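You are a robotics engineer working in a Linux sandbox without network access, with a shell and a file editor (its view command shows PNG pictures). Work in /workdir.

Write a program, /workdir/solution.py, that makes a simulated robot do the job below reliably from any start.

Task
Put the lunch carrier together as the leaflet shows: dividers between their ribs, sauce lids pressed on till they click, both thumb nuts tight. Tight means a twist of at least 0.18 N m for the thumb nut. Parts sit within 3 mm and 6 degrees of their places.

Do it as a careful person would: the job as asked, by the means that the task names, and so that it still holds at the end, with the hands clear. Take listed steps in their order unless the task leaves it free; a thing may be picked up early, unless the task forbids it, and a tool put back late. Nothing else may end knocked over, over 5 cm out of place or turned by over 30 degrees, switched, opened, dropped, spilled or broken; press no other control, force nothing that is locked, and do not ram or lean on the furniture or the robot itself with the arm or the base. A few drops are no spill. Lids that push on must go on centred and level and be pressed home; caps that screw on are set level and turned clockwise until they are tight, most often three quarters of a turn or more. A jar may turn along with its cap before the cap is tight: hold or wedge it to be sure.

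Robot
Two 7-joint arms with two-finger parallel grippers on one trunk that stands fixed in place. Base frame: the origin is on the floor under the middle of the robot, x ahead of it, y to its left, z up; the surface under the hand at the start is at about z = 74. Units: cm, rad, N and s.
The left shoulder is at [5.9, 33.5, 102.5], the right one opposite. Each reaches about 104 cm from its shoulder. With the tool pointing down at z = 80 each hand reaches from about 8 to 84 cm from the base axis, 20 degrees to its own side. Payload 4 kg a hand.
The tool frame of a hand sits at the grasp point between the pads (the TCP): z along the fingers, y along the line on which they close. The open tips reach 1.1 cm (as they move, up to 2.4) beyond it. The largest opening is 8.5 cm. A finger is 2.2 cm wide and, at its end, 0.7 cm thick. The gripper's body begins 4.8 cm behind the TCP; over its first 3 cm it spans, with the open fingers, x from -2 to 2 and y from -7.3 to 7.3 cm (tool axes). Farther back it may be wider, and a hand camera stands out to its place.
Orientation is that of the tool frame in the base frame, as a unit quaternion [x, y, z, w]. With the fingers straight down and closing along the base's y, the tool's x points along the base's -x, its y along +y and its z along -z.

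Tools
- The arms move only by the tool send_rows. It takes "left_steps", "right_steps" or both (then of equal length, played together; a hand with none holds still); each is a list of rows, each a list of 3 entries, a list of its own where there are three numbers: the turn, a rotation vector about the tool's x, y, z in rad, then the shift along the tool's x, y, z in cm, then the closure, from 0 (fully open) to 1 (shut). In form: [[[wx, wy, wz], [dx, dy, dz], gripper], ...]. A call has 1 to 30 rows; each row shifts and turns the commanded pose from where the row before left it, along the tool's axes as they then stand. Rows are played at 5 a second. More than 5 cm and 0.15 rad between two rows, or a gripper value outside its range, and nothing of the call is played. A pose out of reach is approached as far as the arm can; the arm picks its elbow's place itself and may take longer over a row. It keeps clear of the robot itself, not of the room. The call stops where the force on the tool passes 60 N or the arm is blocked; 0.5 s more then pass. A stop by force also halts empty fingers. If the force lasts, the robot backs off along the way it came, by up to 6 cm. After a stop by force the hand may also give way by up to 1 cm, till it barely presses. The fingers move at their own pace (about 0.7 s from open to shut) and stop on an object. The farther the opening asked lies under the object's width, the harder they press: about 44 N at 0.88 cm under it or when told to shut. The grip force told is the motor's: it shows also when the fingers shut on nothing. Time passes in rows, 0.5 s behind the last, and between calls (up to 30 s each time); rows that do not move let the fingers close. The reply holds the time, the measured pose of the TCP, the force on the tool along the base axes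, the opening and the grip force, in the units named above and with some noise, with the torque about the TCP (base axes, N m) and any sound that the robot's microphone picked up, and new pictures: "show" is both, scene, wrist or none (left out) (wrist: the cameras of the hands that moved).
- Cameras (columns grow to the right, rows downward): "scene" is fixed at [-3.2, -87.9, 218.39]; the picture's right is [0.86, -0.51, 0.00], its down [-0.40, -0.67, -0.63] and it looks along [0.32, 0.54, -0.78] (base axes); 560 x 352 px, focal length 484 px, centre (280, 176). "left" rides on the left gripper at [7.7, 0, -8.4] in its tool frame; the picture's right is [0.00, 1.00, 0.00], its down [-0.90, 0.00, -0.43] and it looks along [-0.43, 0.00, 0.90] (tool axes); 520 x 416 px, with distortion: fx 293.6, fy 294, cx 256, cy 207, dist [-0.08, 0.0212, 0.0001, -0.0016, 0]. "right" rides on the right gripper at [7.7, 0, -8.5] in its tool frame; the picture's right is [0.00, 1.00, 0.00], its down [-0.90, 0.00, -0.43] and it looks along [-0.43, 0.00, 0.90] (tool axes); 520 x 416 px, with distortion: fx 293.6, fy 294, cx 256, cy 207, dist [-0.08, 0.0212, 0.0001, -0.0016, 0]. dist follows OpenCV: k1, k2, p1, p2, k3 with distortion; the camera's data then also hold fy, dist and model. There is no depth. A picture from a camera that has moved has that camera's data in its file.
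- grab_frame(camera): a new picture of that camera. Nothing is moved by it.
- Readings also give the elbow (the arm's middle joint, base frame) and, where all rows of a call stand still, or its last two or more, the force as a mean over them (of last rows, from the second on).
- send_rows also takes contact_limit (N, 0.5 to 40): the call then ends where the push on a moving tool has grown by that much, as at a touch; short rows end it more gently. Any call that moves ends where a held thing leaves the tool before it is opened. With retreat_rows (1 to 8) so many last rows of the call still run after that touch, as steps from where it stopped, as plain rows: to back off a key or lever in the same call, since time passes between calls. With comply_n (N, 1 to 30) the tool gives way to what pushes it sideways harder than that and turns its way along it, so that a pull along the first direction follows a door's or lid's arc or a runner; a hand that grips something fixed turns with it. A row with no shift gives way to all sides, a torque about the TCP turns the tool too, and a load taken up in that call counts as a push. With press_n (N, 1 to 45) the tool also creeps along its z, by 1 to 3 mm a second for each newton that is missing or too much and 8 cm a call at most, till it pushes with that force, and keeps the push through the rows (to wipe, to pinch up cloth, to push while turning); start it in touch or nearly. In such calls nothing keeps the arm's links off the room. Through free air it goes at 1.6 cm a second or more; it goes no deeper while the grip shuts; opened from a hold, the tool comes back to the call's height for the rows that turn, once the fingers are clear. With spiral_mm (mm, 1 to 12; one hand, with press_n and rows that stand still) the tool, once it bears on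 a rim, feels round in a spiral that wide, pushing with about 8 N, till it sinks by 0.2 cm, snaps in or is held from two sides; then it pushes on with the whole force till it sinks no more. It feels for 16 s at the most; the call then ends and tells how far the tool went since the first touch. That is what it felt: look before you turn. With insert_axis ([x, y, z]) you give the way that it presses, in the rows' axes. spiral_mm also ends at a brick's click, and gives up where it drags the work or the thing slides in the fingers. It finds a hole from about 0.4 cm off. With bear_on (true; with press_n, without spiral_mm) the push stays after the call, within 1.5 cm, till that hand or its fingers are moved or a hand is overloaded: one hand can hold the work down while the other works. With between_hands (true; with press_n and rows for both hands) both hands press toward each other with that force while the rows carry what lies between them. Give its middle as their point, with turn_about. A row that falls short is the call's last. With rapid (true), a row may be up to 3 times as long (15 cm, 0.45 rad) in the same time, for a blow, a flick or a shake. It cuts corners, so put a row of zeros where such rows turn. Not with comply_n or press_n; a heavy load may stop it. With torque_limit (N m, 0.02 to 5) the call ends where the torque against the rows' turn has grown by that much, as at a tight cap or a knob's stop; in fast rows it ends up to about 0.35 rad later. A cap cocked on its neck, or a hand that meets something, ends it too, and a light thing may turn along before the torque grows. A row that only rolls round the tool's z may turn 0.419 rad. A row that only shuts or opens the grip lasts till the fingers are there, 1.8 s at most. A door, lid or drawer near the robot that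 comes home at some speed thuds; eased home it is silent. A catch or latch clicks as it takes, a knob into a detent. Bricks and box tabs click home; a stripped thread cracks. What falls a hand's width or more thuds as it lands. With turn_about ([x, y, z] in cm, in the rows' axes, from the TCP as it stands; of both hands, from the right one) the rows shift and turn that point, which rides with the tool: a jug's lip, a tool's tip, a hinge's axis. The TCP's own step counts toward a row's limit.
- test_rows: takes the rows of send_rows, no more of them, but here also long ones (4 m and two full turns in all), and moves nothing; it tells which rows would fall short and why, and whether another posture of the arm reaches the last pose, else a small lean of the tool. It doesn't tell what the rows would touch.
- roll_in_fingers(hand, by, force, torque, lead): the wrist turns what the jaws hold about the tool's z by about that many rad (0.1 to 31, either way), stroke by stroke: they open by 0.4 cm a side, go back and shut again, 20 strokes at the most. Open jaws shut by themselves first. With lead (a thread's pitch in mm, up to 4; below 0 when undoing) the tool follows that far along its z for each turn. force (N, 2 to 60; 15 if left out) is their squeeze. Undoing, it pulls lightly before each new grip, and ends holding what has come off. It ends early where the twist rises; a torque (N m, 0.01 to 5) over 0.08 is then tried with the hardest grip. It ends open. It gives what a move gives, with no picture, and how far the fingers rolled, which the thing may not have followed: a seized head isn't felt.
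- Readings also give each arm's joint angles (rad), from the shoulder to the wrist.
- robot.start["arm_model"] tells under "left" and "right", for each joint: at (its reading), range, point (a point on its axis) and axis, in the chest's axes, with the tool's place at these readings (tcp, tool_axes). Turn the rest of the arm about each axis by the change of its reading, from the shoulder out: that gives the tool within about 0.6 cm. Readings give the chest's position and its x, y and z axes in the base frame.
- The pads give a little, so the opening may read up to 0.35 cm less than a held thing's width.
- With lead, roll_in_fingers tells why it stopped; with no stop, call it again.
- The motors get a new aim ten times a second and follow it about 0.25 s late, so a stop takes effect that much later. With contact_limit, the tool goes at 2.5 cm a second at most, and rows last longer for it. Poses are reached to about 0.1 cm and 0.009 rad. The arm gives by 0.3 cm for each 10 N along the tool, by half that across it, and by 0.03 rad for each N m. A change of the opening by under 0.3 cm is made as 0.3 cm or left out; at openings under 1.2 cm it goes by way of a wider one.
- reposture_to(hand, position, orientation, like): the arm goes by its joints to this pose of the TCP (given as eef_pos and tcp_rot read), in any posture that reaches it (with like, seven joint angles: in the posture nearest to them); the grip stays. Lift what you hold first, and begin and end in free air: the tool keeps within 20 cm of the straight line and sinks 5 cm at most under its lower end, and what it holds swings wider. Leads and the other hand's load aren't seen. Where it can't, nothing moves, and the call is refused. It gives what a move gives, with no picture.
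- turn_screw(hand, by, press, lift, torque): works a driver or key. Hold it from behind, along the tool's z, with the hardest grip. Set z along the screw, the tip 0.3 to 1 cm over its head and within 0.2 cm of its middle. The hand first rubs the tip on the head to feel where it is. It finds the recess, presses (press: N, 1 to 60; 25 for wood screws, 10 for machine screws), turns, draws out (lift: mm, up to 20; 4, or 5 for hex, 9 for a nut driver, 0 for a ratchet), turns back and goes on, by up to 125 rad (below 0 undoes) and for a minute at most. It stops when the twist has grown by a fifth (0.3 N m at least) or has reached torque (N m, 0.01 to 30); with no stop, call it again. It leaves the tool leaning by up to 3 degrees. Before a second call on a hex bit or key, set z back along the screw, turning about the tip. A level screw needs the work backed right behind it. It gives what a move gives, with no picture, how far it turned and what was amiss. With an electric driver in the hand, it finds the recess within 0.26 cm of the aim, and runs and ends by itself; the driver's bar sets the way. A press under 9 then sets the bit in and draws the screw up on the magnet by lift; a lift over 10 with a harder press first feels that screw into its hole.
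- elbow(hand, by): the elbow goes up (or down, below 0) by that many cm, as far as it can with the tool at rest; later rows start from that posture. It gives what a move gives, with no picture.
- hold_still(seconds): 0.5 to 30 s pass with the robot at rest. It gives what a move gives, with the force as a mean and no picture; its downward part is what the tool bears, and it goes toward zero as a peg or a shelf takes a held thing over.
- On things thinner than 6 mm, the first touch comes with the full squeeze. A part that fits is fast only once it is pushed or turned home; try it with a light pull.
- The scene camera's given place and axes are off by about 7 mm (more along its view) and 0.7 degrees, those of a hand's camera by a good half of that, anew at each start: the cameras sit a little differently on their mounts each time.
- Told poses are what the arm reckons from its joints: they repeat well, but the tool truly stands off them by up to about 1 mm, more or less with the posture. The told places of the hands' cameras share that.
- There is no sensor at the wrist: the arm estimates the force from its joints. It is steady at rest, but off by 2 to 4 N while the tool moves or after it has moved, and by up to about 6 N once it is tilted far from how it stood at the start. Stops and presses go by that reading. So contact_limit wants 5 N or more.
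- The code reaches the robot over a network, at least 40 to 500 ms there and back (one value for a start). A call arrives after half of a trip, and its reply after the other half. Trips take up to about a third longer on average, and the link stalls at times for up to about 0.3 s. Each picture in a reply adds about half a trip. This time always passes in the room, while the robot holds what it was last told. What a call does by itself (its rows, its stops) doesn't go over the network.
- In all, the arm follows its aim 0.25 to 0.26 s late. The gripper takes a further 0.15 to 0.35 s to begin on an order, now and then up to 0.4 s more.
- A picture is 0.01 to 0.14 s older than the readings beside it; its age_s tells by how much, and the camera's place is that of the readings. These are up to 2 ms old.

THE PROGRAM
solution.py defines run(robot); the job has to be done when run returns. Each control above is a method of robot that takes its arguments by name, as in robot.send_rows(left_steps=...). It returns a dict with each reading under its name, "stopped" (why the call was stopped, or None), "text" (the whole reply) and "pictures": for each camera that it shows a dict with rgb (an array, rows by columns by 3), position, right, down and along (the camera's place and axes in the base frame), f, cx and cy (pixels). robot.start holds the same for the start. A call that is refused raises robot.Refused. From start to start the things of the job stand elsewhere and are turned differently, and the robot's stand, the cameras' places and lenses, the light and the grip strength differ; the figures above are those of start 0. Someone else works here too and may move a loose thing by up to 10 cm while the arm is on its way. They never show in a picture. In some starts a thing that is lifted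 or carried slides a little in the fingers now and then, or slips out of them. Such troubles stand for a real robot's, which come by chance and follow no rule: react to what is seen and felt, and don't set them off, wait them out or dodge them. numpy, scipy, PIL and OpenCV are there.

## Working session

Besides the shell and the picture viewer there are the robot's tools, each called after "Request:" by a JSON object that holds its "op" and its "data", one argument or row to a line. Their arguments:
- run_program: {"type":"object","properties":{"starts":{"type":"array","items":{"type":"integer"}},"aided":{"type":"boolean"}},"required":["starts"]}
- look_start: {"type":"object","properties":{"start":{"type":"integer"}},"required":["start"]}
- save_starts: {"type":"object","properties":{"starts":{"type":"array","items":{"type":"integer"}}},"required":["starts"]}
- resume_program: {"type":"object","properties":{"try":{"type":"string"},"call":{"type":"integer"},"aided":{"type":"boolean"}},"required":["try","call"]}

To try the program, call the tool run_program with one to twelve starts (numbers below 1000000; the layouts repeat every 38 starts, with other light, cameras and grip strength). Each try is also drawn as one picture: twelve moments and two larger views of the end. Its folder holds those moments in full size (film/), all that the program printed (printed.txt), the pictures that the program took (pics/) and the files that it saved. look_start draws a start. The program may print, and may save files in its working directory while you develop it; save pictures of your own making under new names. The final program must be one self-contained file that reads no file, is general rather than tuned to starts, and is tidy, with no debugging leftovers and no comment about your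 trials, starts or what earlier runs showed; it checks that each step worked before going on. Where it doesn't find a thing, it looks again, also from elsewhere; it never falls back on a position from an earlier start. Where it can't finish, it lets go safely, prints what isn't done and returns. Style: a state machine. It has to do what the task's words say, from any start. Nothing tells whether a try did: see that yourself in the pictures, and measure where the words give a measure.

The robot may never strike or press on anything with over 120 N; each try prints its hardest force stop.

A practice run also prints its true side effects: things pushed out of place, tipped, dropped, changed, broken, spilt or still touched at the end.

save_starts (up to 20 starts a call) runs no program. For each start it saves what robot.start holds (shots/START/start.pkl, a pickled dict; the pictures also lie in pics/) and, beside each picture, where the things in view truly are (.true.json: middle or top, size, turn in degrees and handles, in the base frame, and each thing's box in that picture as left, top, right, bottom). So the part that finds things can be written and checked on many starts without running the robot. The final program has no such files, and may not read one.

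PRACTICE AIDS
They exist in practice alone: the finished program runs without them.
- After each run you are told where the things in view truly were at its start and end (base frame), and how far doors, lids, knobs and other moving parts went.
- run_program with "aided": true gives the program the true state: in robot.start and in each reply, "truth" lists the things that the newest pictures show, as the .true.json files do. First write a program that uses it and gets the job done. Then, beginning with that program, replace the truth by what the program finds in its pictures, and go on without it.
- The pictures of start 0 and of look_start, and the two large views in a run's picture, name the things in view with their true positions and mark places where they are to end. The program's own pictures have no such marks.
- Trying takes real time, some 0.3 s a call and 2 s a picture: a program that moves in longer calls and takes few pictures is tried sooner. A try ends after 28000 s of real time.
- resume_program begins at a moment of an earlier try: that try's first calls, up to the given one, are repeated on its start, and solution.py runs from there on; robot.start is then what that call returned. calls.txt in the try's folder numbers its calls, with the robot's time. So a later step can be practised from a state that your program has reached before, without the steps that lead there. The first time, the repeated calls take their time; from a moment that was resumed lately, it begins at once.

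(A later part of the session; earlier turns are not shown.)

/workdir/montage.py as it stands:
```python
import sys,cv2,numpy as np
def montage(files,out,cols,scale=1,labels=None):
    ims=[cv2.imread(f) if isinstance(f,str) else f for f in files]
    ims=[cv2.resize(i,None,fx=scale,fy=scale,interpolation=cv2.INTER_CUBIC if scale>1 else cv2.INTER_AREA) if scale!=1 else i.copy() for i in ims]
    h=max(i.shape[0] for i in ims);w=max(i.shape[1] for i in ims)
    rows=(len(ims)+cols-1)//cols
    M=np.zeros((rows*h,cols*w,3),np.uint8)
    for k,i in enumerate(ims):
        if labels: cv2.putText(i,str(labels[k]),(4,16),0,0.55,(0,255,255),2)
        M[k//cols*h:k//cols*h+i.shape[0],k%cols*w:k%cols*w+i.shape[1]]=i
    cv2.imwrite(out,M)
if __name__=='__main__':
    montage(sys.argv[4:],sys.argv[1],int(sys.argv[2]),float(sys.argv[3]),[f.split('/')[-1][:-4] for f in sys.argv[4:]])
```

View /workdir/v/m.png

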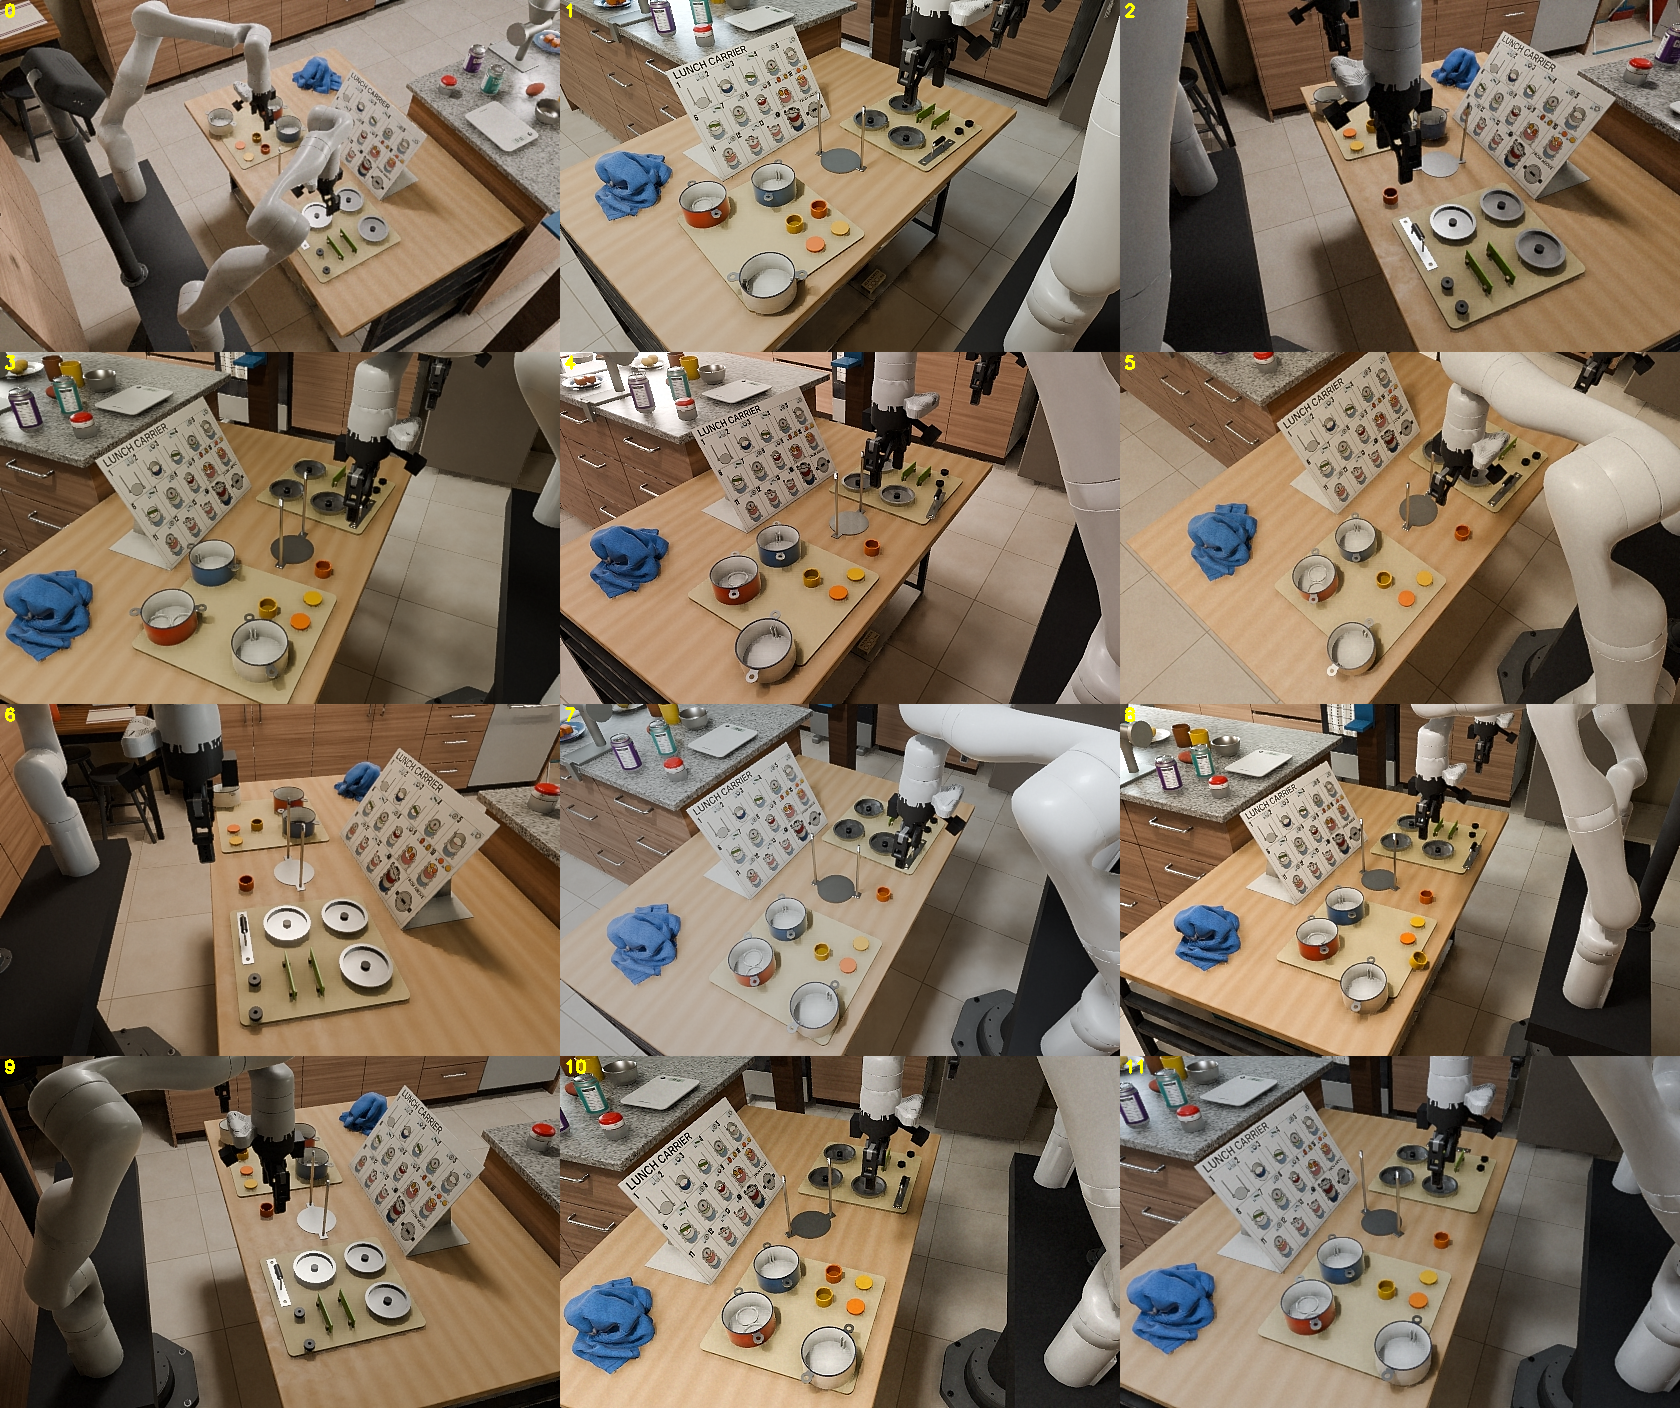

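```bash
cd /workdir; cat > tab.py <<'E'
import json,pickle,numpy as np
ab={'lunch carrier frame':'F','blue enamel pot':'B','white enamel pot':'W','red enamel pot':'R','steel pot lid':'L','pot divider':'D','yellow sauce cup':'yc','orange sauce cup':'oc','yellow sauce lid':'yl','orange sauce lid':'ol','handle bar':'H','thumb nut':'N'}
def truth(i):
    T={}
    for c in ['scene','left','right']:
        for t in json.load(open(f'shots/{i}/pics/000_{c}.true.json'))['things']:
            T[(t['name'],tuple(t['centre']))]=t
    return [T[k] for k in sorted(T)]
if __name__=='__main__':
  for i in range(38):
    T=truth(i)
    print(i,len(T),' '.join(f"{ab.get(t['name'],t['name'])}({t['centre'][0]:.0f},{t['centre'][1]:.0f},{t['yaw']:.0f})" for t in T), set(t['foot_top_z'][0] for t in T))
  S={}
  for i in range(38):
    for t in truth(i): S.setdefault(t['name'],set()).add(tuple(t['size']))
  print(S)
E
python3 tab.py
```

```text
0 16 B(71,30,-45) H(49,-13,-90) F(62,9,-6) oc(58,26,-90) ol(51,33,180) D(56,-26,-90) D(62,-26,-90) R(71,44,-45) L(59,-11,-90) L(72,-26,-90) L(72,-11,-90) N(49,-31,-180) N(51,-24,72) W(49,47,120) yc(58,33,-90) yl(51,26,180) {74.8, 74.0}
1 16 B(71,35,-52) H(49,-7,-93) F(68,14,11) oc(57,33,-97) ol(51,41,173) D(56,-20,-93) D(62,-20,-93) R(78,50,170) L(59,-6,-93) L(70,-21,-116) L(73,-6,-93) N(49,-25,177) N(49,-19,177) W(50,55,44) yc(58,40,-97) yl(50,34,173) {74.8, 74.0}
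2 16 B(74,31,-168) H(52,-8,-89) F(69,15,170) oc(51,8,80) ol(50,38,-180) D(60,-21,-89) D(65,-21,-89) R(70,49,-45) L(62,-6,-89) L(75,-6,-89) L(76,-21,-89) N(53,-21,-179) N(53,-26,-179) W(49,55,-161) yc(57,38,-90) yl(50,31,-180) {74.8, 74.0}
3 16 B(80,27,171) H(55,-11,-96) F(67,11,-92) oc(57,16,66) ol(56,33,180) D(61,-25,-96) D(67,-26,-96) R(80,45,-151) L(65,-11,-96) L(77,-27,-96) L(78,-12,-96) N(54,-30,174) N(54,-24,174) W(59,44,-45) yc(63,33,-90) yl(56,26,180) {74.8, 74.0}
4 16 B(76,24,-45) H(52,-19,100) F(69,3,-87) oc(58,10,-126) ol(56,28,180) D(62,-30,-90) D(67,-30,-90) R(76,39,-45) L(64,-16,-90) L(78,-30,-90) L(78,-16,-90) N(56,-30,-11) N(58,-37,127) W(58,49,-67) yc(63,28,-90) yl(56,21,180) {73.6, 74.8, 74.0}
5 16 B(71,30,-46) H(50,-12,-92) F(65,10,-81) oc(51,9,-112) ol(50,34,179) D(57,-25,-92) D(63,-25,-92) R(71,45,-46) L(60,-11,-92) L(74,-11,-92) L(75,-25,84) N(49,-29,7) N(50,-24,178) W(52,52,-86) yc(58,34,-91) yl(50,27,179) {74.8, 74.0}
6 16 B(70,40,-44) H(49,-2,-90) F(65,20,-86) oc(51,16,41) ol(50,43,-179) D(57,-15,-90) D(62,-15,-90) R(70,55,-44) L(59,-0,-90) L(73,-15,-90) L(73,-0,-90) N(49,-22,-34) N(50,-14,180) W(49,63,-68) yc(57,44,-89) yl(50,36,-179) {73.5, 74.8, 74.0}
7 16 B(76,35,-44) H(56,-9,-92) F(71,16,-172) oc(58,12,-35) ol(56,38,-179) D(64,-22,-92) D(69,-22,-92) R(76,50,-44) L(66,-8,-92) L(80,-22,-92) L(80,-8,-92) N(57,-27,178) N(57,-21,178) W(56,52,78) yc(63,38,-89) yl(56,31,-179) {74.8, 74.0}
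8 16 B(71,30,-45) H(46,-13,-90) F(70,10,162) oc(52,14,-18) ol(51,33,180) D(57,-25,-90) D(62,-25,-90) R(71,44,-45) L(58,-12,152) L(73,-25,-90) L(73,-10,-90) N(50,-26,-168) N(50,-32,63) W(53,54,101) yc(45,40,8) yl(51,26,180) {73.9, 73.6, 74.8, 74.0}
9 16 B(71,20,-47) H(49,-22,-90) F(66,-2,-92) oc(52,5,-144) ol(51,24,178) D(57,-35,-90) D(62,-35,-90) R(71,35,-47) L(59,-20,-90) L(73,-35,-90) L(73,-20,-90) N(51,-42,79) N(51,-33,44) W(51,45,-89) yc(51,33,87) yl(50,17,178) {73.7, 74.8, 74.0}
10 16 B(71,30,-45) H(49,-12,-90) F(70,9,-127) oc(58,26,-90) ol(51,33,180) D(57,-25,-90) D(62,-25,-90) R(71,44,-45) L(59,-10,-90) L(73,-25,-90) L(73,-10,-90) N(50,-32,-134) N(52,-25,139) W(52,48,70) yc(58,33,-90) yl(51,26,180) {74.8, 74.0}
11 16 B(71,30,-45) H(64,-36,2) F(69,10,155) oc(52,12,-138) ol(51,33,180) D(57,-25,-90) D(62,-25,-90) R(71,44,-45) L(59,-10,-90) L(73,-25,-90) L(73,-10,-90) N(50,-30,180) N(50,-24,180) W(49,47,86) yc(58,33,-90) yl(51,26,180) {74.8, 74.0}
12 16 B(70,30,-43) H(49,-13,-92) F(66,5,-10) oc(52,13,33) ol(50,33,-178) D(56,-26,-92) D(62,-27,-92) R(70,45,-43) L(59,-12,-92) L(72,-27,-92) L(73,-12,-92) N(49,-32,178) N(49,-26,178) W(53,44,-43) yc(57,33,-88) yl(50,26,-178) {74.8, 74.0}
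13 16 B(75,25,-48) H(54,-17,-90) F(75,3,-100) oc(62,22,-93) ol(55,31,-112) D(62,-30,-90) D(67,-30,-90) R(76,39,-48) L(64,-16,-90) L(78,-16,-90) L(79,-32,148) N(55,-30,180) N(56,-36,-91) W(56,46,-92) yc(63,29,-93) yl(55,22,177) {74.8, 74.0}
14 16 B(72,30,-48) H(49,-13,-91) F(70,6,18) oc(59,27,-93) ol(52,35,177) D(57,-26,-91) D(62,-26,-91) R(72,45,-48) L(60,-12,-91) L(73,-26,-91) L(73,-12,-91) N(50,-31,179) N(50,-26,179) W(53,48,59) yc(57,33,-91) yl(50,26,-148) {74.8, 74.0}
15 16 B(70,30,-47) H(57,-37,-167) F(69,10,180) oc(57,26,-92) ol(50,34,178) D(57,-25,-90) D(62,-25,-90) R(70,44,-47) L(59,-10,-90) L(73,-25,-90) L(73,-10,-90) N(50,-30,180) N(51,-25,126) W(50,46,5) yc(57,34,-92) yl(50,27,178) {74.8, 74.0}
16 16 B(71,30,-45) H(49,-12,-90) F(69,7,-17) oc(51,8,74) ol(51,33,180) D(57,-25,-90) D(62,-25,-90) R(71,44,-45) L(59,-10,-90) L(73,-25,-90) L(73,-10,-90) N(50,-30,180) N(50,-24,180) W(54,44,-45) yc(58,33,-90) yl(51,26,180) {74.8, 74.0}
17 16 B(70,31,-177) H(50,-7,-95) F(71,15,-25) oc(58,32,-94) ol(51,40,176) D(56,-20,-95) D(62,-21,-95) R(72,50,-49) L(60,-6,-95) L(72,-21,-104) L(74,-7,-95) N(49,-25,175) N(50,-18,-105) W(50,57,-40) yc(58,39,-94) yl(48,34,-58) {74.8, 74.0}
18 16 B(71,30,-45) H(49,-14,-91) F(69,9,-24) oc(51,20,82) ol(51,33,180) D(57,-27,-91) D(62,-27,-91) R(71,44,-45) L(59,-12,-91) L(73,-13,-11) L(73,-27,-91) N(50,-30,28) N(51,-24,-145) W(54,44,-45) yc(58,33,-90) yl(51,26,180) {73.9, 74.8, 74.0}
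19 16 B(71,28,-11) H(49,-11,-109) F(71,9,10) oc(53,12,130) ol(50,34,-177) D(58,-26,-91) D(64,-26,-91) R(76,46,-177) L(60,-13,-85) L(74,-26,-91) L(74,-11,-91) N(51,-31,179) N(51,-24,-89) W(48,49,8) yc(58,35,-87) yl(50,27,-177) {74.8, 74.0}
20 16 B(70,30,-46) H(62,-36,-2) F(71,9,-58) oc(52,5,35) ol(50,34,179) D(57,-25,-90) D(62,-25,-90) R(70,45,-46) L(59,-10,-90) L(73,-10,-90) L(73,-23,101) N(50,-30,180) N(50,-24,180) W(50,50,-124) yc(57,37,-4) yl(50,26,179) {74.8, 74.0}
21 16 B(71,30,-45) H(50,-14,-87) F(64,8,-44) oc(58,26,-90) ol(51,33,180) D(58,-27,-87) D(64,-26,-87) R(71,44,-45) L(60,-12,-87) L(74,-11,-87) L(74,-26,-87) N(51,-31,36) N(51,-26,-177) W(54,44,-45) yc(58,33,-90) yl(50,25,-76) {74.8, 74.0}
22 16 B(70,19,-9) H(49,-17,-94) F(70,4,-2) oc(56,19,118) ol(50,27,178) D(56,-31,-94) D(61,-31,-94) R(77,38,-84) L(59,-16,-94) L(72,-32,-94) L(72,-17,-94) N(48,-36,176) N(49,-30,176) W(52,49,-75) yc(57,27,-92) yl(48,20,-46) {73.6, 74.8, 74.0}
23 16 B(70,25,-48) H(51,-19,-86) F(72,4,-125) oc(52,5,-173) ol(51,28,169) D(60,-31,-86) D(65,-31,-86) R(71,40,-48) L(61,-17,-86) L(75,-16,-86) L(76,-30,-86) N(53,-32,-176) N(53,-37,-176) W(48,45,101) yc(58,29,-93) yl(50,22,177) {74.8, 74.0}
24 16 B(71,30,-45) H(52,-12,-92) F(68,9,-101) oc(52,9,-32) ol(51,33,180) D(60,-26,-92) D(65,-26,-92) R(71,44,-45) L(62,-11,-92) L(76,-26,-92) L(76,-12,-92) N(52,-31,178) N(53,-25,178) W(52,43,5) yc(58,33,-90) yl(51,26,180) {74.8, 74.0}
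25 16 B(76,20,-45) H(52,-22,85) F(75,-1,-14) oc(58,4,38) ol(56,23,180) D(62,-35,-90) D(67,-35,-90) R(76,34,-45) L(64,-20,-90) L(78,-35,-90) L(78,-20,-90) N(55,-40,180) N(55,-34,180) W(55,40,-121) yc(63,23,-90) yl(56,16,180) {74.8, 74.0}
26 16 B(71,26,179) H(48,-13,-93) F(61,8,-156) oc(56,24,-91) ol(49,32,179) D(56,-26,-93) D(61,-26,-93) R(79,44,-15) L(58,-12,-93) L(72,-27,151) L(72,-13,-93) N(48,-31,177) N(48,-25,177) W(53,43,-46) yc(56,32,-91) yl(48,24,3) {73.6, 74.8, 74.0}
27 16 B(70,20,-47) H(50,-24,-90) F(64,-0,3) oc(56,16,-141) ol(50,24,178) D(58,-37,-90) D(63,-37,-90) R(71,34,-47) L(60,-22,-90) L(74,-37,-90) L(74,-22,-90) N(51,-42,180) N(51,-36,180) W(50,42,90) yc(58,24,-92) yl(50,17,178) {74.8, 74.0}
28 16 B(71,30,-45) H(49,-12,-90) F(61,9,45) oc(58,26,-90) ol(51,33,180) D(57,-25,-90) D(62,-25,-90) R(71,44,-45) L(58,-12,-11) L(73,-25,-90) L(73,-10,-90) N(50,-24,180) N(52,-32,-2) W(53,48,-78) yc(58,33,-90) yl(51,26,180) {74.8, 74.0}
29 16 B(76,34,-45) H(58,-9,-89) F(71,14,-111) oc(57,9,74) ol(56,38,180) D(66,-22,-89) D(71,-22,-89) R(76,49,-45) L(68,-7,-89) L(81,-7,-89) L(82,-21,-89) N(59,-27,-179) N(60,-21,-32) W(58,51,-108) yc(63,38,-90) yl(56,31,180) {74.8, 74.0}
30 16 B(71,30,-45) H(49,-12,-90) F(62,8,-81) oc(51,12,147) ol(51,34,180) D(57,-25,-90) D(62,-25,-90) R(71,45,-45) L(59,-10,-90) L(73,-25,-90) L(74,-10,-144) N(50,-30,180) N(50,-24,180) W(53,52,-84) yc(54,40,-62) yl(51,26,180) {74.8, 74.0}
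31 16 B(71,24,-45) H(50,-19,-85) F(62,2,-10) oc(58,21,-90) ol(51,28,180) D(59,-32,-85) D(64,-31,-85) R(71,39,-45) L(60,-17,-85) L(75,-30,-85) L(75,-14,-125) N(52,-32,-175) N(52,-37,-175) W(48,45,-59) yc(58,28,-90) yl(51,21,180) {74.8, 74.0}
32 16 B(71,30,-45) H(50,-12,-92) F(67,8,29) oc(58,26,-90) ol(51,33,180) D(57,-26,-92) D(63,-26,-92) R(71,44,-45) L(60,-11,-92) L(73,-26,-92) L(75,-10,-29) N(50,-31,178) N(50,-25,178) W(54,48,84) yc(58,33,-90) yl(51,26,180) {74.8, 74.0}
33 16 B(71,20,-45) H(49,-23,-91) F(71,-1,154) oc(53,-7,-102) ol(51,23,180) D(57,-36,-91) D(62,-36,-91) R(71,34,-45) L(59,-21,-91) L(72,-37,-165) L(73,-22,-91) N(48,-41,37) N(50,-35,179) W(49,38,93) yc(58,23,-90) yl(50,15,-103) {74.8, 74.0}
34 16 B(76,30,-45) H(68,-37,6) F(74,9,-124) oc(56,6,-124) ol(56,33,180) D(62,-25,-90) D(67,-25,-90) R(76,44,-45) L(62,-11,-105) L(78,-25,-90) L(78,-10,-90) N(55,-30,180) N(55,-24,180) W(56,53,-142) yc(62,38,5) yl(56,26,180) {73.5, 74.8, 74.0}
35 16 B(75,40,-45) H(57,-3,-91) F(70,20,-86) oc(60,34,118) ol(55,44,-180) D(64,-16,-91) D(70,-17,-91) R(75,55,-45) L(67,-2,-91) L(79,-16,-179) L(81,-2,-91) N(57,-14,-102) N(58,-21,130) W(52,62,-115) yc(62,44,-90) yl(54,36,-18) {74.8, 74.0}
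36 16 B(70,25,-45) H(47,-17,-108) F(66,2,-82) oc(52,3,-76) ol(50,28,180) D(56,-31,-90) D(62,-31,-90) R(70,39,-45) L(59,-17,-90) L(72,-31,-90) L(72,-17,-90) N(50,-31,-180) N(50,-36,-180) W(49,43,-148) yc(56,29,-97) yl(50,21,180) {74.8, 74.0}
37 16 B(70,35,-47) H(50,-7,-91) F(62,16,-175) oc(57,32,-92) ol(50,40,178) D(57,-21,-91) D(63,-21,-91) R(70,50,-47) L(60,-6,-91) L(73,-20,-19) L(74,-6,-91) N(50,-26,179) N(50,-20,179) W(50,58,58) yc(57,39,-92) yl(49,32,178) {74.8, 74.0}
{'blue enamel pot': {(15.3, 10.7, 5.5)}, 'handle bar': {(15.6, 2.4, 4.8)}, 'lunch carrier frame': {(15.6, 11.2, 19.6)}, 'orange sauce cup': {(4.0, 4.0, 2.6)}, 'orange sauce lid': {(4.2, 4.2, 1.2)}, 'pot divider': {(9.8, 0.3, 3.4)}, 'red enamel pot': {(15.3, 10.7, 5.5)}, 'steel pot lid': {(10.8, 10.8, 1.6)}, 'thumb nut': {(2.6, 2.6, 1.6)}, 'white enamel pot': {(15.3, 10.7, 5.5)}, 'yellow sauce cup': {(4.0, 4.0, 2.6)}, 'yellow sauce lid': {(4.2, 4.2, 1.2)}}
```

```bash
cd /workdir; cat > dev.py <<'E'
import numpy as np, math
from scipy.spatial.transform import Rotation as Ro
DOWN=np.array([[-1,0,0],[0,1,0],[0,0,-1.]])
def Rz(a): return Ro.from_rotvec([0,0,a]).as_matrix()
def Ry(a): return Ro.from_rotvec([0,a,0]).as_matrix()
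def Rx(a): return Ro.from_rotvec([a,0,0]).as_matrix()
def down(yaw_deg=0,pitch_deg=0,roll_deg=0):
    return Rz(math.radians(yaw_deg))@Ry(-math.radians(pitch_deg))@Rx(math.radians(roll_deg))@DOWN
class Bot:
    def __init__(s,robot):
        s.r=robot; s.last=robot.start; s.grip={h:float(np.clip(1-robot.start[h+'_finger_gap']/8.5,0,1)) for h in ('left','right')}
    def pose(s,h):
        return np.array(s.last[h+'_eef_pos']),Ro.from_quat(s.last[h+'_tcp_rot']).as_matrix()
    def rows(s,h,p,R,g=None,step=4.0,astep=0.14,p0=None,R0=None):
        if p0 is None: p0,R0=s.pose(h)
        g=s.grip[h] if g is None else g
        p=np.array(p,float); w=Ro.from_matrix(R0.T@R).as_rotvec()
        n=max(1,int(math.ceil(max(np.linalg.norm(p-p0)/step,np.linalg.norm(w)/astep))))
        out=[];Rc=R0
        for i in range(n):
            out.append([(w/n).tolist(),(Rc.T@(p-p0)/n).tolist(),g]); Rc=Rc@Ro.from_rotvec(w/n).as_matrix()
        return out
    def send(s,h,rows,show=None,**k):
        for i in range(0,len(rows),30):
            kw=dict(k); 
            if show and i+30>=len(rows): kw['show']=show
            s.last=s.r.send_rows(**{h+'_steps':rows[i:i+30]},**kw)
            if s.last['stopped']: break
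        s.grip[h]=rows[-1][2]
        return s.last
    def go(s,h,p,R=None,g=None,show=None,step=4.0,astep=0.14,still=1,**k):
        if R is None: R=s.pose(h)[1]
        rows=s.rows(h,p,R,g,step,astep)
        rows+=[[[0,0,0],[0,0,0],rows[-1][2]]]*still
        r=s.send(h,rows,show,**k)
        q,Q=s.pose(h)
        print(f'go {h} {np.round(p,2)} err {np.round(q-p,2)} ang {np.degrees(Ro.from_matrix(Q@R.T).as_rotvec()).round(2)} F {r[h+"_wrist_force"]} gap {r[h+"_finger_gap"]} gf {r[h+"_grasp_force"]} t {r["time_s"]} stop {r["stopped"]}')
        return r
    def look(s,h,target,dist,yaw=0,pitch=0,g=None):
        R=down(yaw,pitch)
        al=R@np.array([-0.43,0,0.903]); c=np.array(target)-al*dist
        return s.go(h,c-R@np.array([7.7,0,-8.4]),R,g,show='wrist')
E
cat > solution.py <<'E'
import sys; sys.path.insert(0,'/workdir')
from dev import *
def run(robot):
    b=Bot(robot)
    b.go('right',[45,-35,108])
    r=b.look('left',[92,8,88],36,0,20)
    print(r['text']); print({k:v for k,v in r.items() if k not in('text','pictures')})
    b.look('left',[92,18,90],24,0,25)
    b.look('left',[92,8,90],24,0,25)
    b.look('left',[92,-2,90],24,0,25)
    b.go('left',[60,25,108],down())
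    b.look('left',[71,29.5,76],22,0,-20)
    b.look('left',[71,44,76],22,0,-20)
    b.look('left',[49,47,76],22,0,-20)
    b.look('left',[55,29,76],19,0,0)
    b.go('left',[50,35,105],down())
    b.look('right',[59,-25,76],19,0,0)
    b.look('right',[58,-11,76],20,0,0)
    b.look('right',[50,-27,76],19,0,0)
    b.go('right',[50,-20,105],down())
    b.look('right',[62,9,84],28,30,0)
E
```

```text
(no output)
```

Request:
{"op": "run_program", "data": {
  "starts": [0],
  "aided": true
}}

```text
start 0: the program ran to its end; ended at 35 s after 16 calls; force stops 0; side effects: none; picture: runs/004_start0/film.png
truly, at the start (base frame, cm): lunch carrier frame middle [61.8, 9.0, 83.8], turned -6.0 degrees; blue enamel pot middle [71.0, 29.5, 77.5], turned -45.0 degrees; steel pot lid middle [72.4, -11.1, 75.6], turned -90.0 degrees; pot divider middle [61.9, -25.6, 76.5], turned -90.0 degrees; white enamel pot middle [49.2, 47.1, 77.5], turned 120.0 degrees; steel pot lid middle [72.4, -25.6, 75.6], turned -90.0 degrees; pot divider middle [56.4, -25.6, 76.5], turned -90.0 degrees; red enamel pot middle [71.0, 44.2, 77.5], turned -45.0 degrees; steel pot lid middle [58.6, -11.1, 75.6], turned -90.0 degrees; yellow sauce cup middle [58.2, 33.0, 76.1], turned -90.0 degrees; orange sauce cup middle [58.2, 25.8, 76.1], turned -90.0 degrees; handle bar middle [48.6, -12.6, 77.2], turned -90.0 degrees; yellow sauce lid middle [50.7, 25.8, 75.4], turned 180.0 degrees; thumb nut middle [51.3, -24.1, 75.6], turned 72.0 degrees; orange sauce lid middle [50.7, 33.0, 75.4], turned 180.0 degrees; thumb nut middle [49.4, -30.9, 75.6], turned -180.0 degrees
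truly, at the end (base frame, cm): lunch carrier frame middle [61.8, 9.0, 83.8], turned -6.0 degrees; blue enamel pot middle [71.0, 29.5, 77.5], turned -45.0 degrees; steel pot lid middle [72.4, -11.1, 75.6], turned -90.0 degrees; pot divider middle [61.9, -25.6, 76.5], turned -90.0 degrees; white enamel pot middle [49.2, 47.1, 77.5], turned 120.0 degrees; steel pot lid middle [72.4, -25.6, 75.6], turned -90.0 degrees; pot divider middle [56.4, -25.6, 76.5], turned -90.0 degrees; red enamel pot middle [71.0, 44.2, 77.5], turned -45.0 degrees; steel pot lid middle [58.6, -11.1, 75.6], turned -90.0 degrees; yellow sauce cup middle [58.2, 33.0, 76.1], turned -90.0 degrees; orange sauce cup middle [58.2, 25.8, 76.1], turned -90.0 degrees; handle bar middle [48.6, -12.6, 77.2], turned -90.0 degrees; yellow sauce lid middle [50.7, 25.8, 75.4], turned 180.0 degrees; thumb nut middle [51.3, -24.1, 75.6], turned 72.0 degrees; orange sauce lid middle [50.7, 33.0, 75.4], turned 180.0 degrees; thumb nut middle [49.4, -30.9, 75.6], turned -180.0 degrees
 'foot_top_z': [74.8, 77.4]}, {'name': 'handle bar', 'centre': [48.6, -12.6, 77.2], 'size': [15.6, 2.4, 4.8], 'yaw': -90.0, 'tilt': 0, 'foot_top_z': [74.8, 79.6]}, {'name': 'yellow sauce lid', 'centre': [50.7, 25.8, 75.4], 'size': [4.2, 4.2, 1.2], 'yaw': 180.0, 'tilt': 0, 'foot_top_z': [74.8, 76.0]}, {'name': 'thumb nut', 'centre': [51.3, -24.1, 75.6], 'size': [2.6, 2.6, 1.6], 'yaw': 72.0, 'tilt': 0, 'foot_top_z': [74.8, 76.4]}, {'name': 'orange sauce lid', 'centre': [50.7, 33.0, 75.4], 'size': [4.2, 4.2, 1.2], 'yaw': 180.0, 'tilt': 0, 'foot_top_z': [74.8, 76.0]}, {'name': 'thumb nut', 'centre': [49.4, -30.9, 75.6], 'size': [2.6, 2.6, 1.6], 'yaw': -180.0, 'tilt': 0, 'foot_top_z': [74.8, 76.4]}]}
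go left [ 84.02  18.   100.92] err [0.06 0.02 0.05] ang [ 0.22 -0.07  0.05] F [-0.8, -2.6, -0.2] gap 8.51 gf 0.1 t 6.5 stop None
go left [ 84.02   8.   100.92] err [-0.12  1.89 -0.11] ang [-0.09 -0.29 -0.14] F [-0.2, -1.2, -0.4] gap 8.51 gf 0.1 t 8.0 stop None
go left [ 84.02  -2.   100.92] err [-0.29 10.95 -0.1 ] ang [-0.22 -0.54 -0.05] F [0.0, -1.5, 0.1] gap 8.51 gf 0.1 t 9.2 stop None
go left [ 60  25 108] err [0.01 0.11 0.  ] ang [-0.11  0.    0.11] F [0.1, -0.5, 0.5] gap 8.51 gf 0.0 t 12.1 stop None
go left [73.27 29.5  87.38] err [-4.42 -1.58  6.73] ang [-0.06 -6.79 -0.34] F [-0.8, -0.3, 0.7] gap 8.51 gf 0.1 t 14.2 stop None
go left [73.27 44.   87.38] err [ -4.35 -15.75   6.74] ang [-0.15 -6.9  -0.21] F [0.6, -2.1, -0.8] gap 8.51 gf 0.1 t 15.3 stop None
go left [51.27 47.   87.38] err [-0.05  0.04  0.06] ang [ 0.23  0.04 -0.04] F [2.1, 0.7, 1.1] gap 8.51 gf 0.0 t 18.4 stop None
go left [54.53 29.   84.76] err [ 0.02 -0.09  0.06] ang [0.11 0.   0.23] F [-0.4, -0.3, -1.3] gap 8.51 gf 0.1 t 20.6 stop None
go left [ 50  35 105] err [ 0.09  0.06 -0.05] ang [-0.11  0.   -0.34] F [-0.7, -0.7, -0.3] gap 8.51 gf 0.0 t 22.9 stop None
go right [ 58.53 -25.    84.76] err [-0.02 -0.02 -0.02] ang [-0.11  0.   -0.11] F [-1.7, 1.0, 0.6] gap 8.51 gf 0.1 t 25.5 stop None
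go right [ 57.1  -11.    85.66] err [-0.02 -0.03  0.  ] ang [ 0.   -0.11 -0.11] F [-0.3, 0.4, 0.7] gap 8.51 gf 0.1 t 27.5 stop None
go right [ 49.53 -27.    84.76] err [0.01 0.02 0.01] ang [ 0.   -0.11 -0.11] F [0.9, 1.6, 2.2] gap 8.51 gf 0.0 t 29.6 stop None
go right [ 50 -20 105] err [ 0.01 -0.1   0.04] ang [0.   0.   0.46] F [0.1, -0.2, -0.4] gap 8.51 gf 0.0 t 31.9 stop None
go right [ 58.24   6.83 100.88] err [ 0.05 -0.02 -0.02] ang [ 0.    0.   -0.45] F [-0.1, -0.1, 0.4] gap 8.51 gf 0.1 t 34.8 stop None
```

```bash
cd /workdir; cut -c1-400 runs/004_start0/printed.txt | head -60; cat runs/004_start0/calls.txt | cut -c1-200; ls runs/004_start0/ runs/004_start0/pics runs/004_start0/film
```

```text
go right [ 45 -35 108] err [0.02 0.05 0.02] ang [0. 0. 0.] F [-0.7, 0.8, -0.4] gap 8.51 gf 0.0 t 1.5 stop None
go left [ 76.44   8.   107.99] err [-0.03  0.1   0.05] ang [-0.15  0.08  0.21] F [-1.0, -1.7, -0.5] gap 8.51 gf 0.1 t 4.5 stop None
time_s: 4.5
left_eef_pos: [76.41, 8.1, 108.04]
left_tcp_rot: [-0.002, 0.985, -0.001, 0.173]
left_wrist_force: [-1.0, -1.7, -0.5]
left_ft_torque: [0.07, -0.41, -0.01]
left_finger_gap: 8.51
left_grasp_force: 0.1
left_joint angles: [0.384, 1.075, -0.613, 0.042, 0.737, 1.709, 2.77]
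left_elbow: [40.4, 19.81, 122.8]
right_eef_pos: [45.02, -34.97, 108.04]
right_tcp_rot: [0.001, 1.0, 0.0, 0.001]
right_wrist_force: [-0.6, -0.4, -0.9]
right_ft_torque: [0.01, -0.15, 0.28]
right_finger_gap: 8.51
right_grasp_force: 0.0
right_joint angles: [-0.902, 0.449, -1.295, 1.508, 0.433, 1.508, 2.749]
right_elbow: [16.19, -47.5, 140.68]
left joints allow a turn about the tool's z of: [0.175, -5.76]
chest position: [-0.0, -0.01, 102.48]
chest axes: [[1.0, 0.0, 0.0], [0.0, 1.0, 0.0], [0.0, 0.0, 1.0]]
{'stopped': None, 'time_s': 4.5, 'left_eef_pos': [76.41, 8.1, 108.04], 'left_tcp_rot': [-0.002, 0.985, -0.001, 0.173], 'left_wrist_force': [-1.0, -1.7, -0.5], 'left_ft_torque': [0.07, -0.41, -0.01], 'left_finger_gap': 8.51, 'left_grasp_force': 0.1, 'left_joint angles': [0.384, 1.075, -0.613, 0.042, 0.737, 1.709, 2.77], 'left_elbow': [40.4, 19.81, 122.8], 'right_eef_pos': [45.02, -34.97, 108.04], '
go left [ 84.02  18.   100.92] err [0.06 0.02 0.05] ang [ 0.22 -0.07  0.05] F [-0.8, -2.6, -0.2] gap 8.51 gf 0.1 t 6.5 stop None
go left [ 84.02   8.   100.92] err [-0.12  1.89 -0.11] ang [-0.09 -0.29 -0.14] F [-0.2, -1.2, -0.4] gap 8.51 gf 0.1 t 8.0 stop None
go left [ 84.02  -2.   100.92] err [-0.29 10.95 -0.1 ] ang [-0.22 -0.54 -0.05] F [0.0, -1.5, 0.1] gap 8.51 gf 0.1 t 9.2 stop None
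go left [ 60  25 108] err [0.01 0.11 0.  ] ang [-0.11  0.    0.11] F [0.1, -0.5, 0.5] gap 8.51 gf 0.0 t 12.1 stop None
go left [73.27 29.5  87.38] err [-4.42 -1.58  6.73] ang [-0.06 -6.79 -0.34] F [-0.8, -0.3, 0.7] gap 8.51 gf 0.1 t 14.2 stop None
go left [73.27 44.   87.38] err [ -4.35 -15.75   6.74] ang [-0.15 -6.9  -0.21] F [0.6, -2.1, -0.8] gap 8.51 gf 0.1 t 15.3 stop None
go left [51.27 47.   87.38] err [-0.05  0.04  0.06] ang [ 0.23  0.04 -0.04] F [2.1, 0.7, 1.1] gap 8.51 gf 0.0 t 18.4 stop None
go left [54.53 29.   84.76] err [ 0.02 -0.09  0.06] ang [0.11 0.   0.23] F [-0.4, -0.3, -1.3] gap 8.51 gf 0.1 t 20.6 stop None
go left [ 50  35 105] err [ 0.09  0.06 -0.05] ang [-0.11  0.   -0.34] F [-0.7, -0.7, -0.3] gap 8.51 gf 0.0 t 22.9 stop None
go right [ 58.53 -25.    84.76] err [-0.02 -0.02 -0.02] ang [-0.11  0.   -0.11] F [-1.7, 1.0, 0.6] gap 8.51 gf 0.1 t 25.5 stop None
go right [ 57.1  -11.    85.66] err [-0.02 -0.03  0.  ] ang [ 0.   -0.11 -0.11] F [-0.3, 0.4, 0.7] gap 8.51 gf 0.1 t 27.5 stop None
go right [ 49.53 -27.    84.76] err [0.01 0.02 0.01] ang [ 0.   -0.11 -0.11] F [0.9, 1.6, 2.2] gap 8.51 gf 0.0 t 29.6 stop None
go right [ 50 -20 105] err [ 0.01 -0.1   0.04] ang [0.   0.   0.46] F [0.1, -0.2, -0.4] gap 8.51 gf 0.0 t 31.9 stop None
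go right [ 58.24   6.83 100.88] err [ 0.05 -0.02 -0.02] ang [ 0.    0.   -0.45] F [-0.1, -0.1, 0.4] gap 8.51 gf 0.1 t 34.8 stop None
1 1.5 s send_rows
2 4.5 s send_rows
3 6.5 s send_rows
4 8.0 s send_rows
5 9.2 s send_rows
6 12.1 s send_rows
7 14.2 s send_rows
8 15.3 s send_rows
9 18.4 s send_rows
10 20.6 s send_rows
11 22.9 s send_rows
12 25.5 s send_rows
13 27.5 s send_rows
14 29.6 s send_rows
15 31.9 s send_rows
16 34.8 s send_rows
runs/004_start0/:
calls.txt
film
film.png
pics
printed.txt
solution.py

runs/004_start0/film:
00_0s.png
01_6s.png
02_6s.png
03_12s.png
04_12s.png
05_18s.png
06_18s.png
07_25s.png
08_25s.png
09_32s.png
10_32s.png
11_35s.png

runs/004_start0/pics:
000_left.json
000_left.png
000_right.json
000_right.png
000_scene.json
000_scene.png
002_left.json
002_left.png
003_left.json
003_left.png
005_left.json
005_left.png
006_left.json
006_left.png
009_left.json
009_left.png
010_left.json
010_left.png
011_left.json
011_left.png
013_left.json
013_left.png
015_right.json
015_right.png
017_right.json
017_right.png
018_right.json
018_right.png
021_right.json
021_right.png
```

View /workdir/runs/004_start0/film.png

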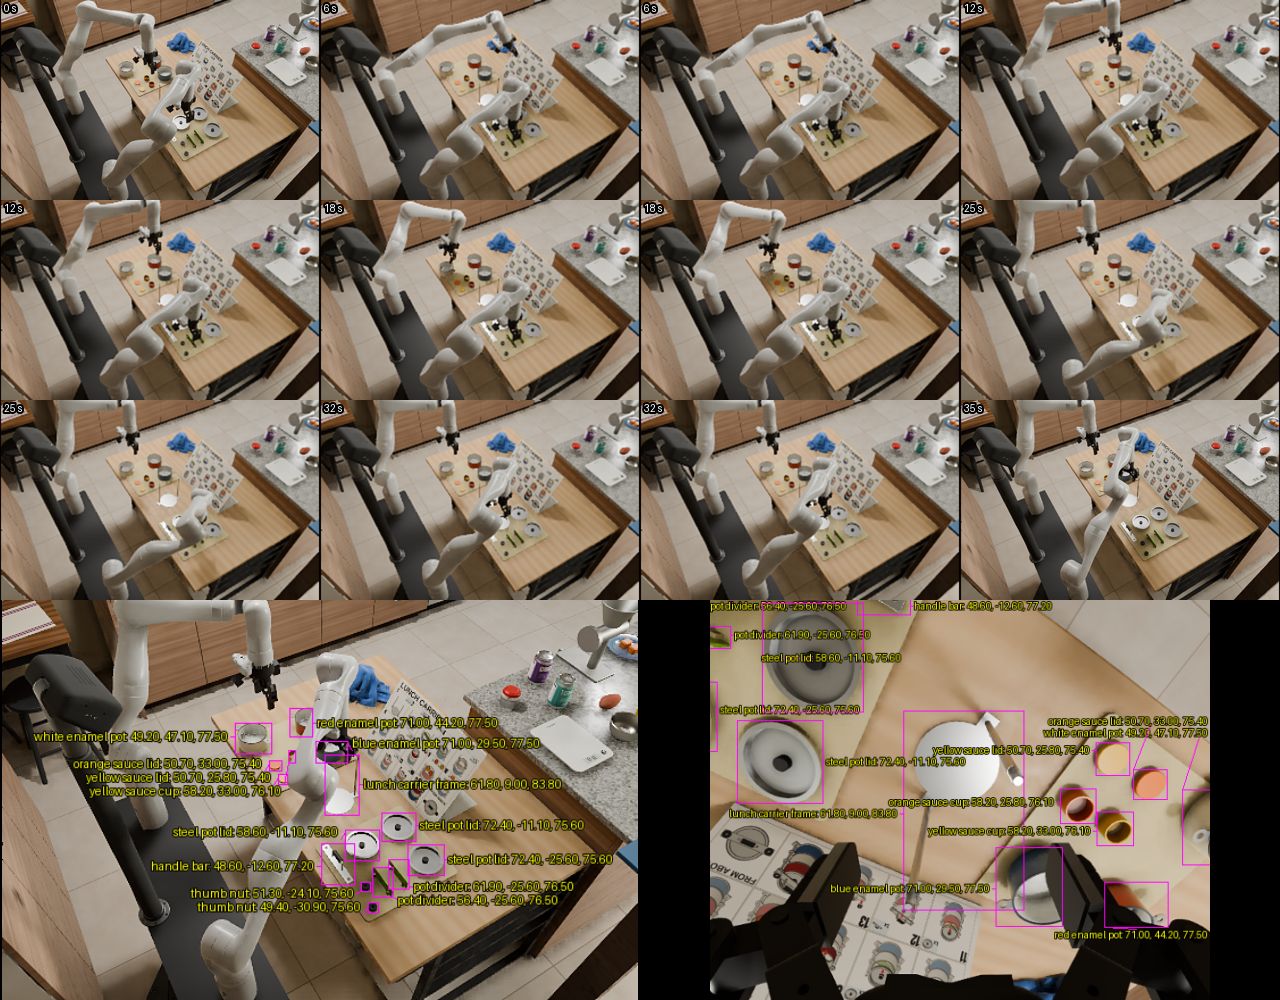

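```bash
cd /workdir; python3 -c "
from montage import *
d='runs/004_start0/pics/'
montage([cv2.imread(d+f+'.png')[::-1,::-1].copy() for f in ['002_left','003_left','005_left','006_left']],'v/m.png',2,1.8)
montage([d+f+'.png' for f in ['009_left','011_left','013_left','015_right','017_right','018_right']],'v/m2.png',2,1.6)
"
```

```text
(no output)
```

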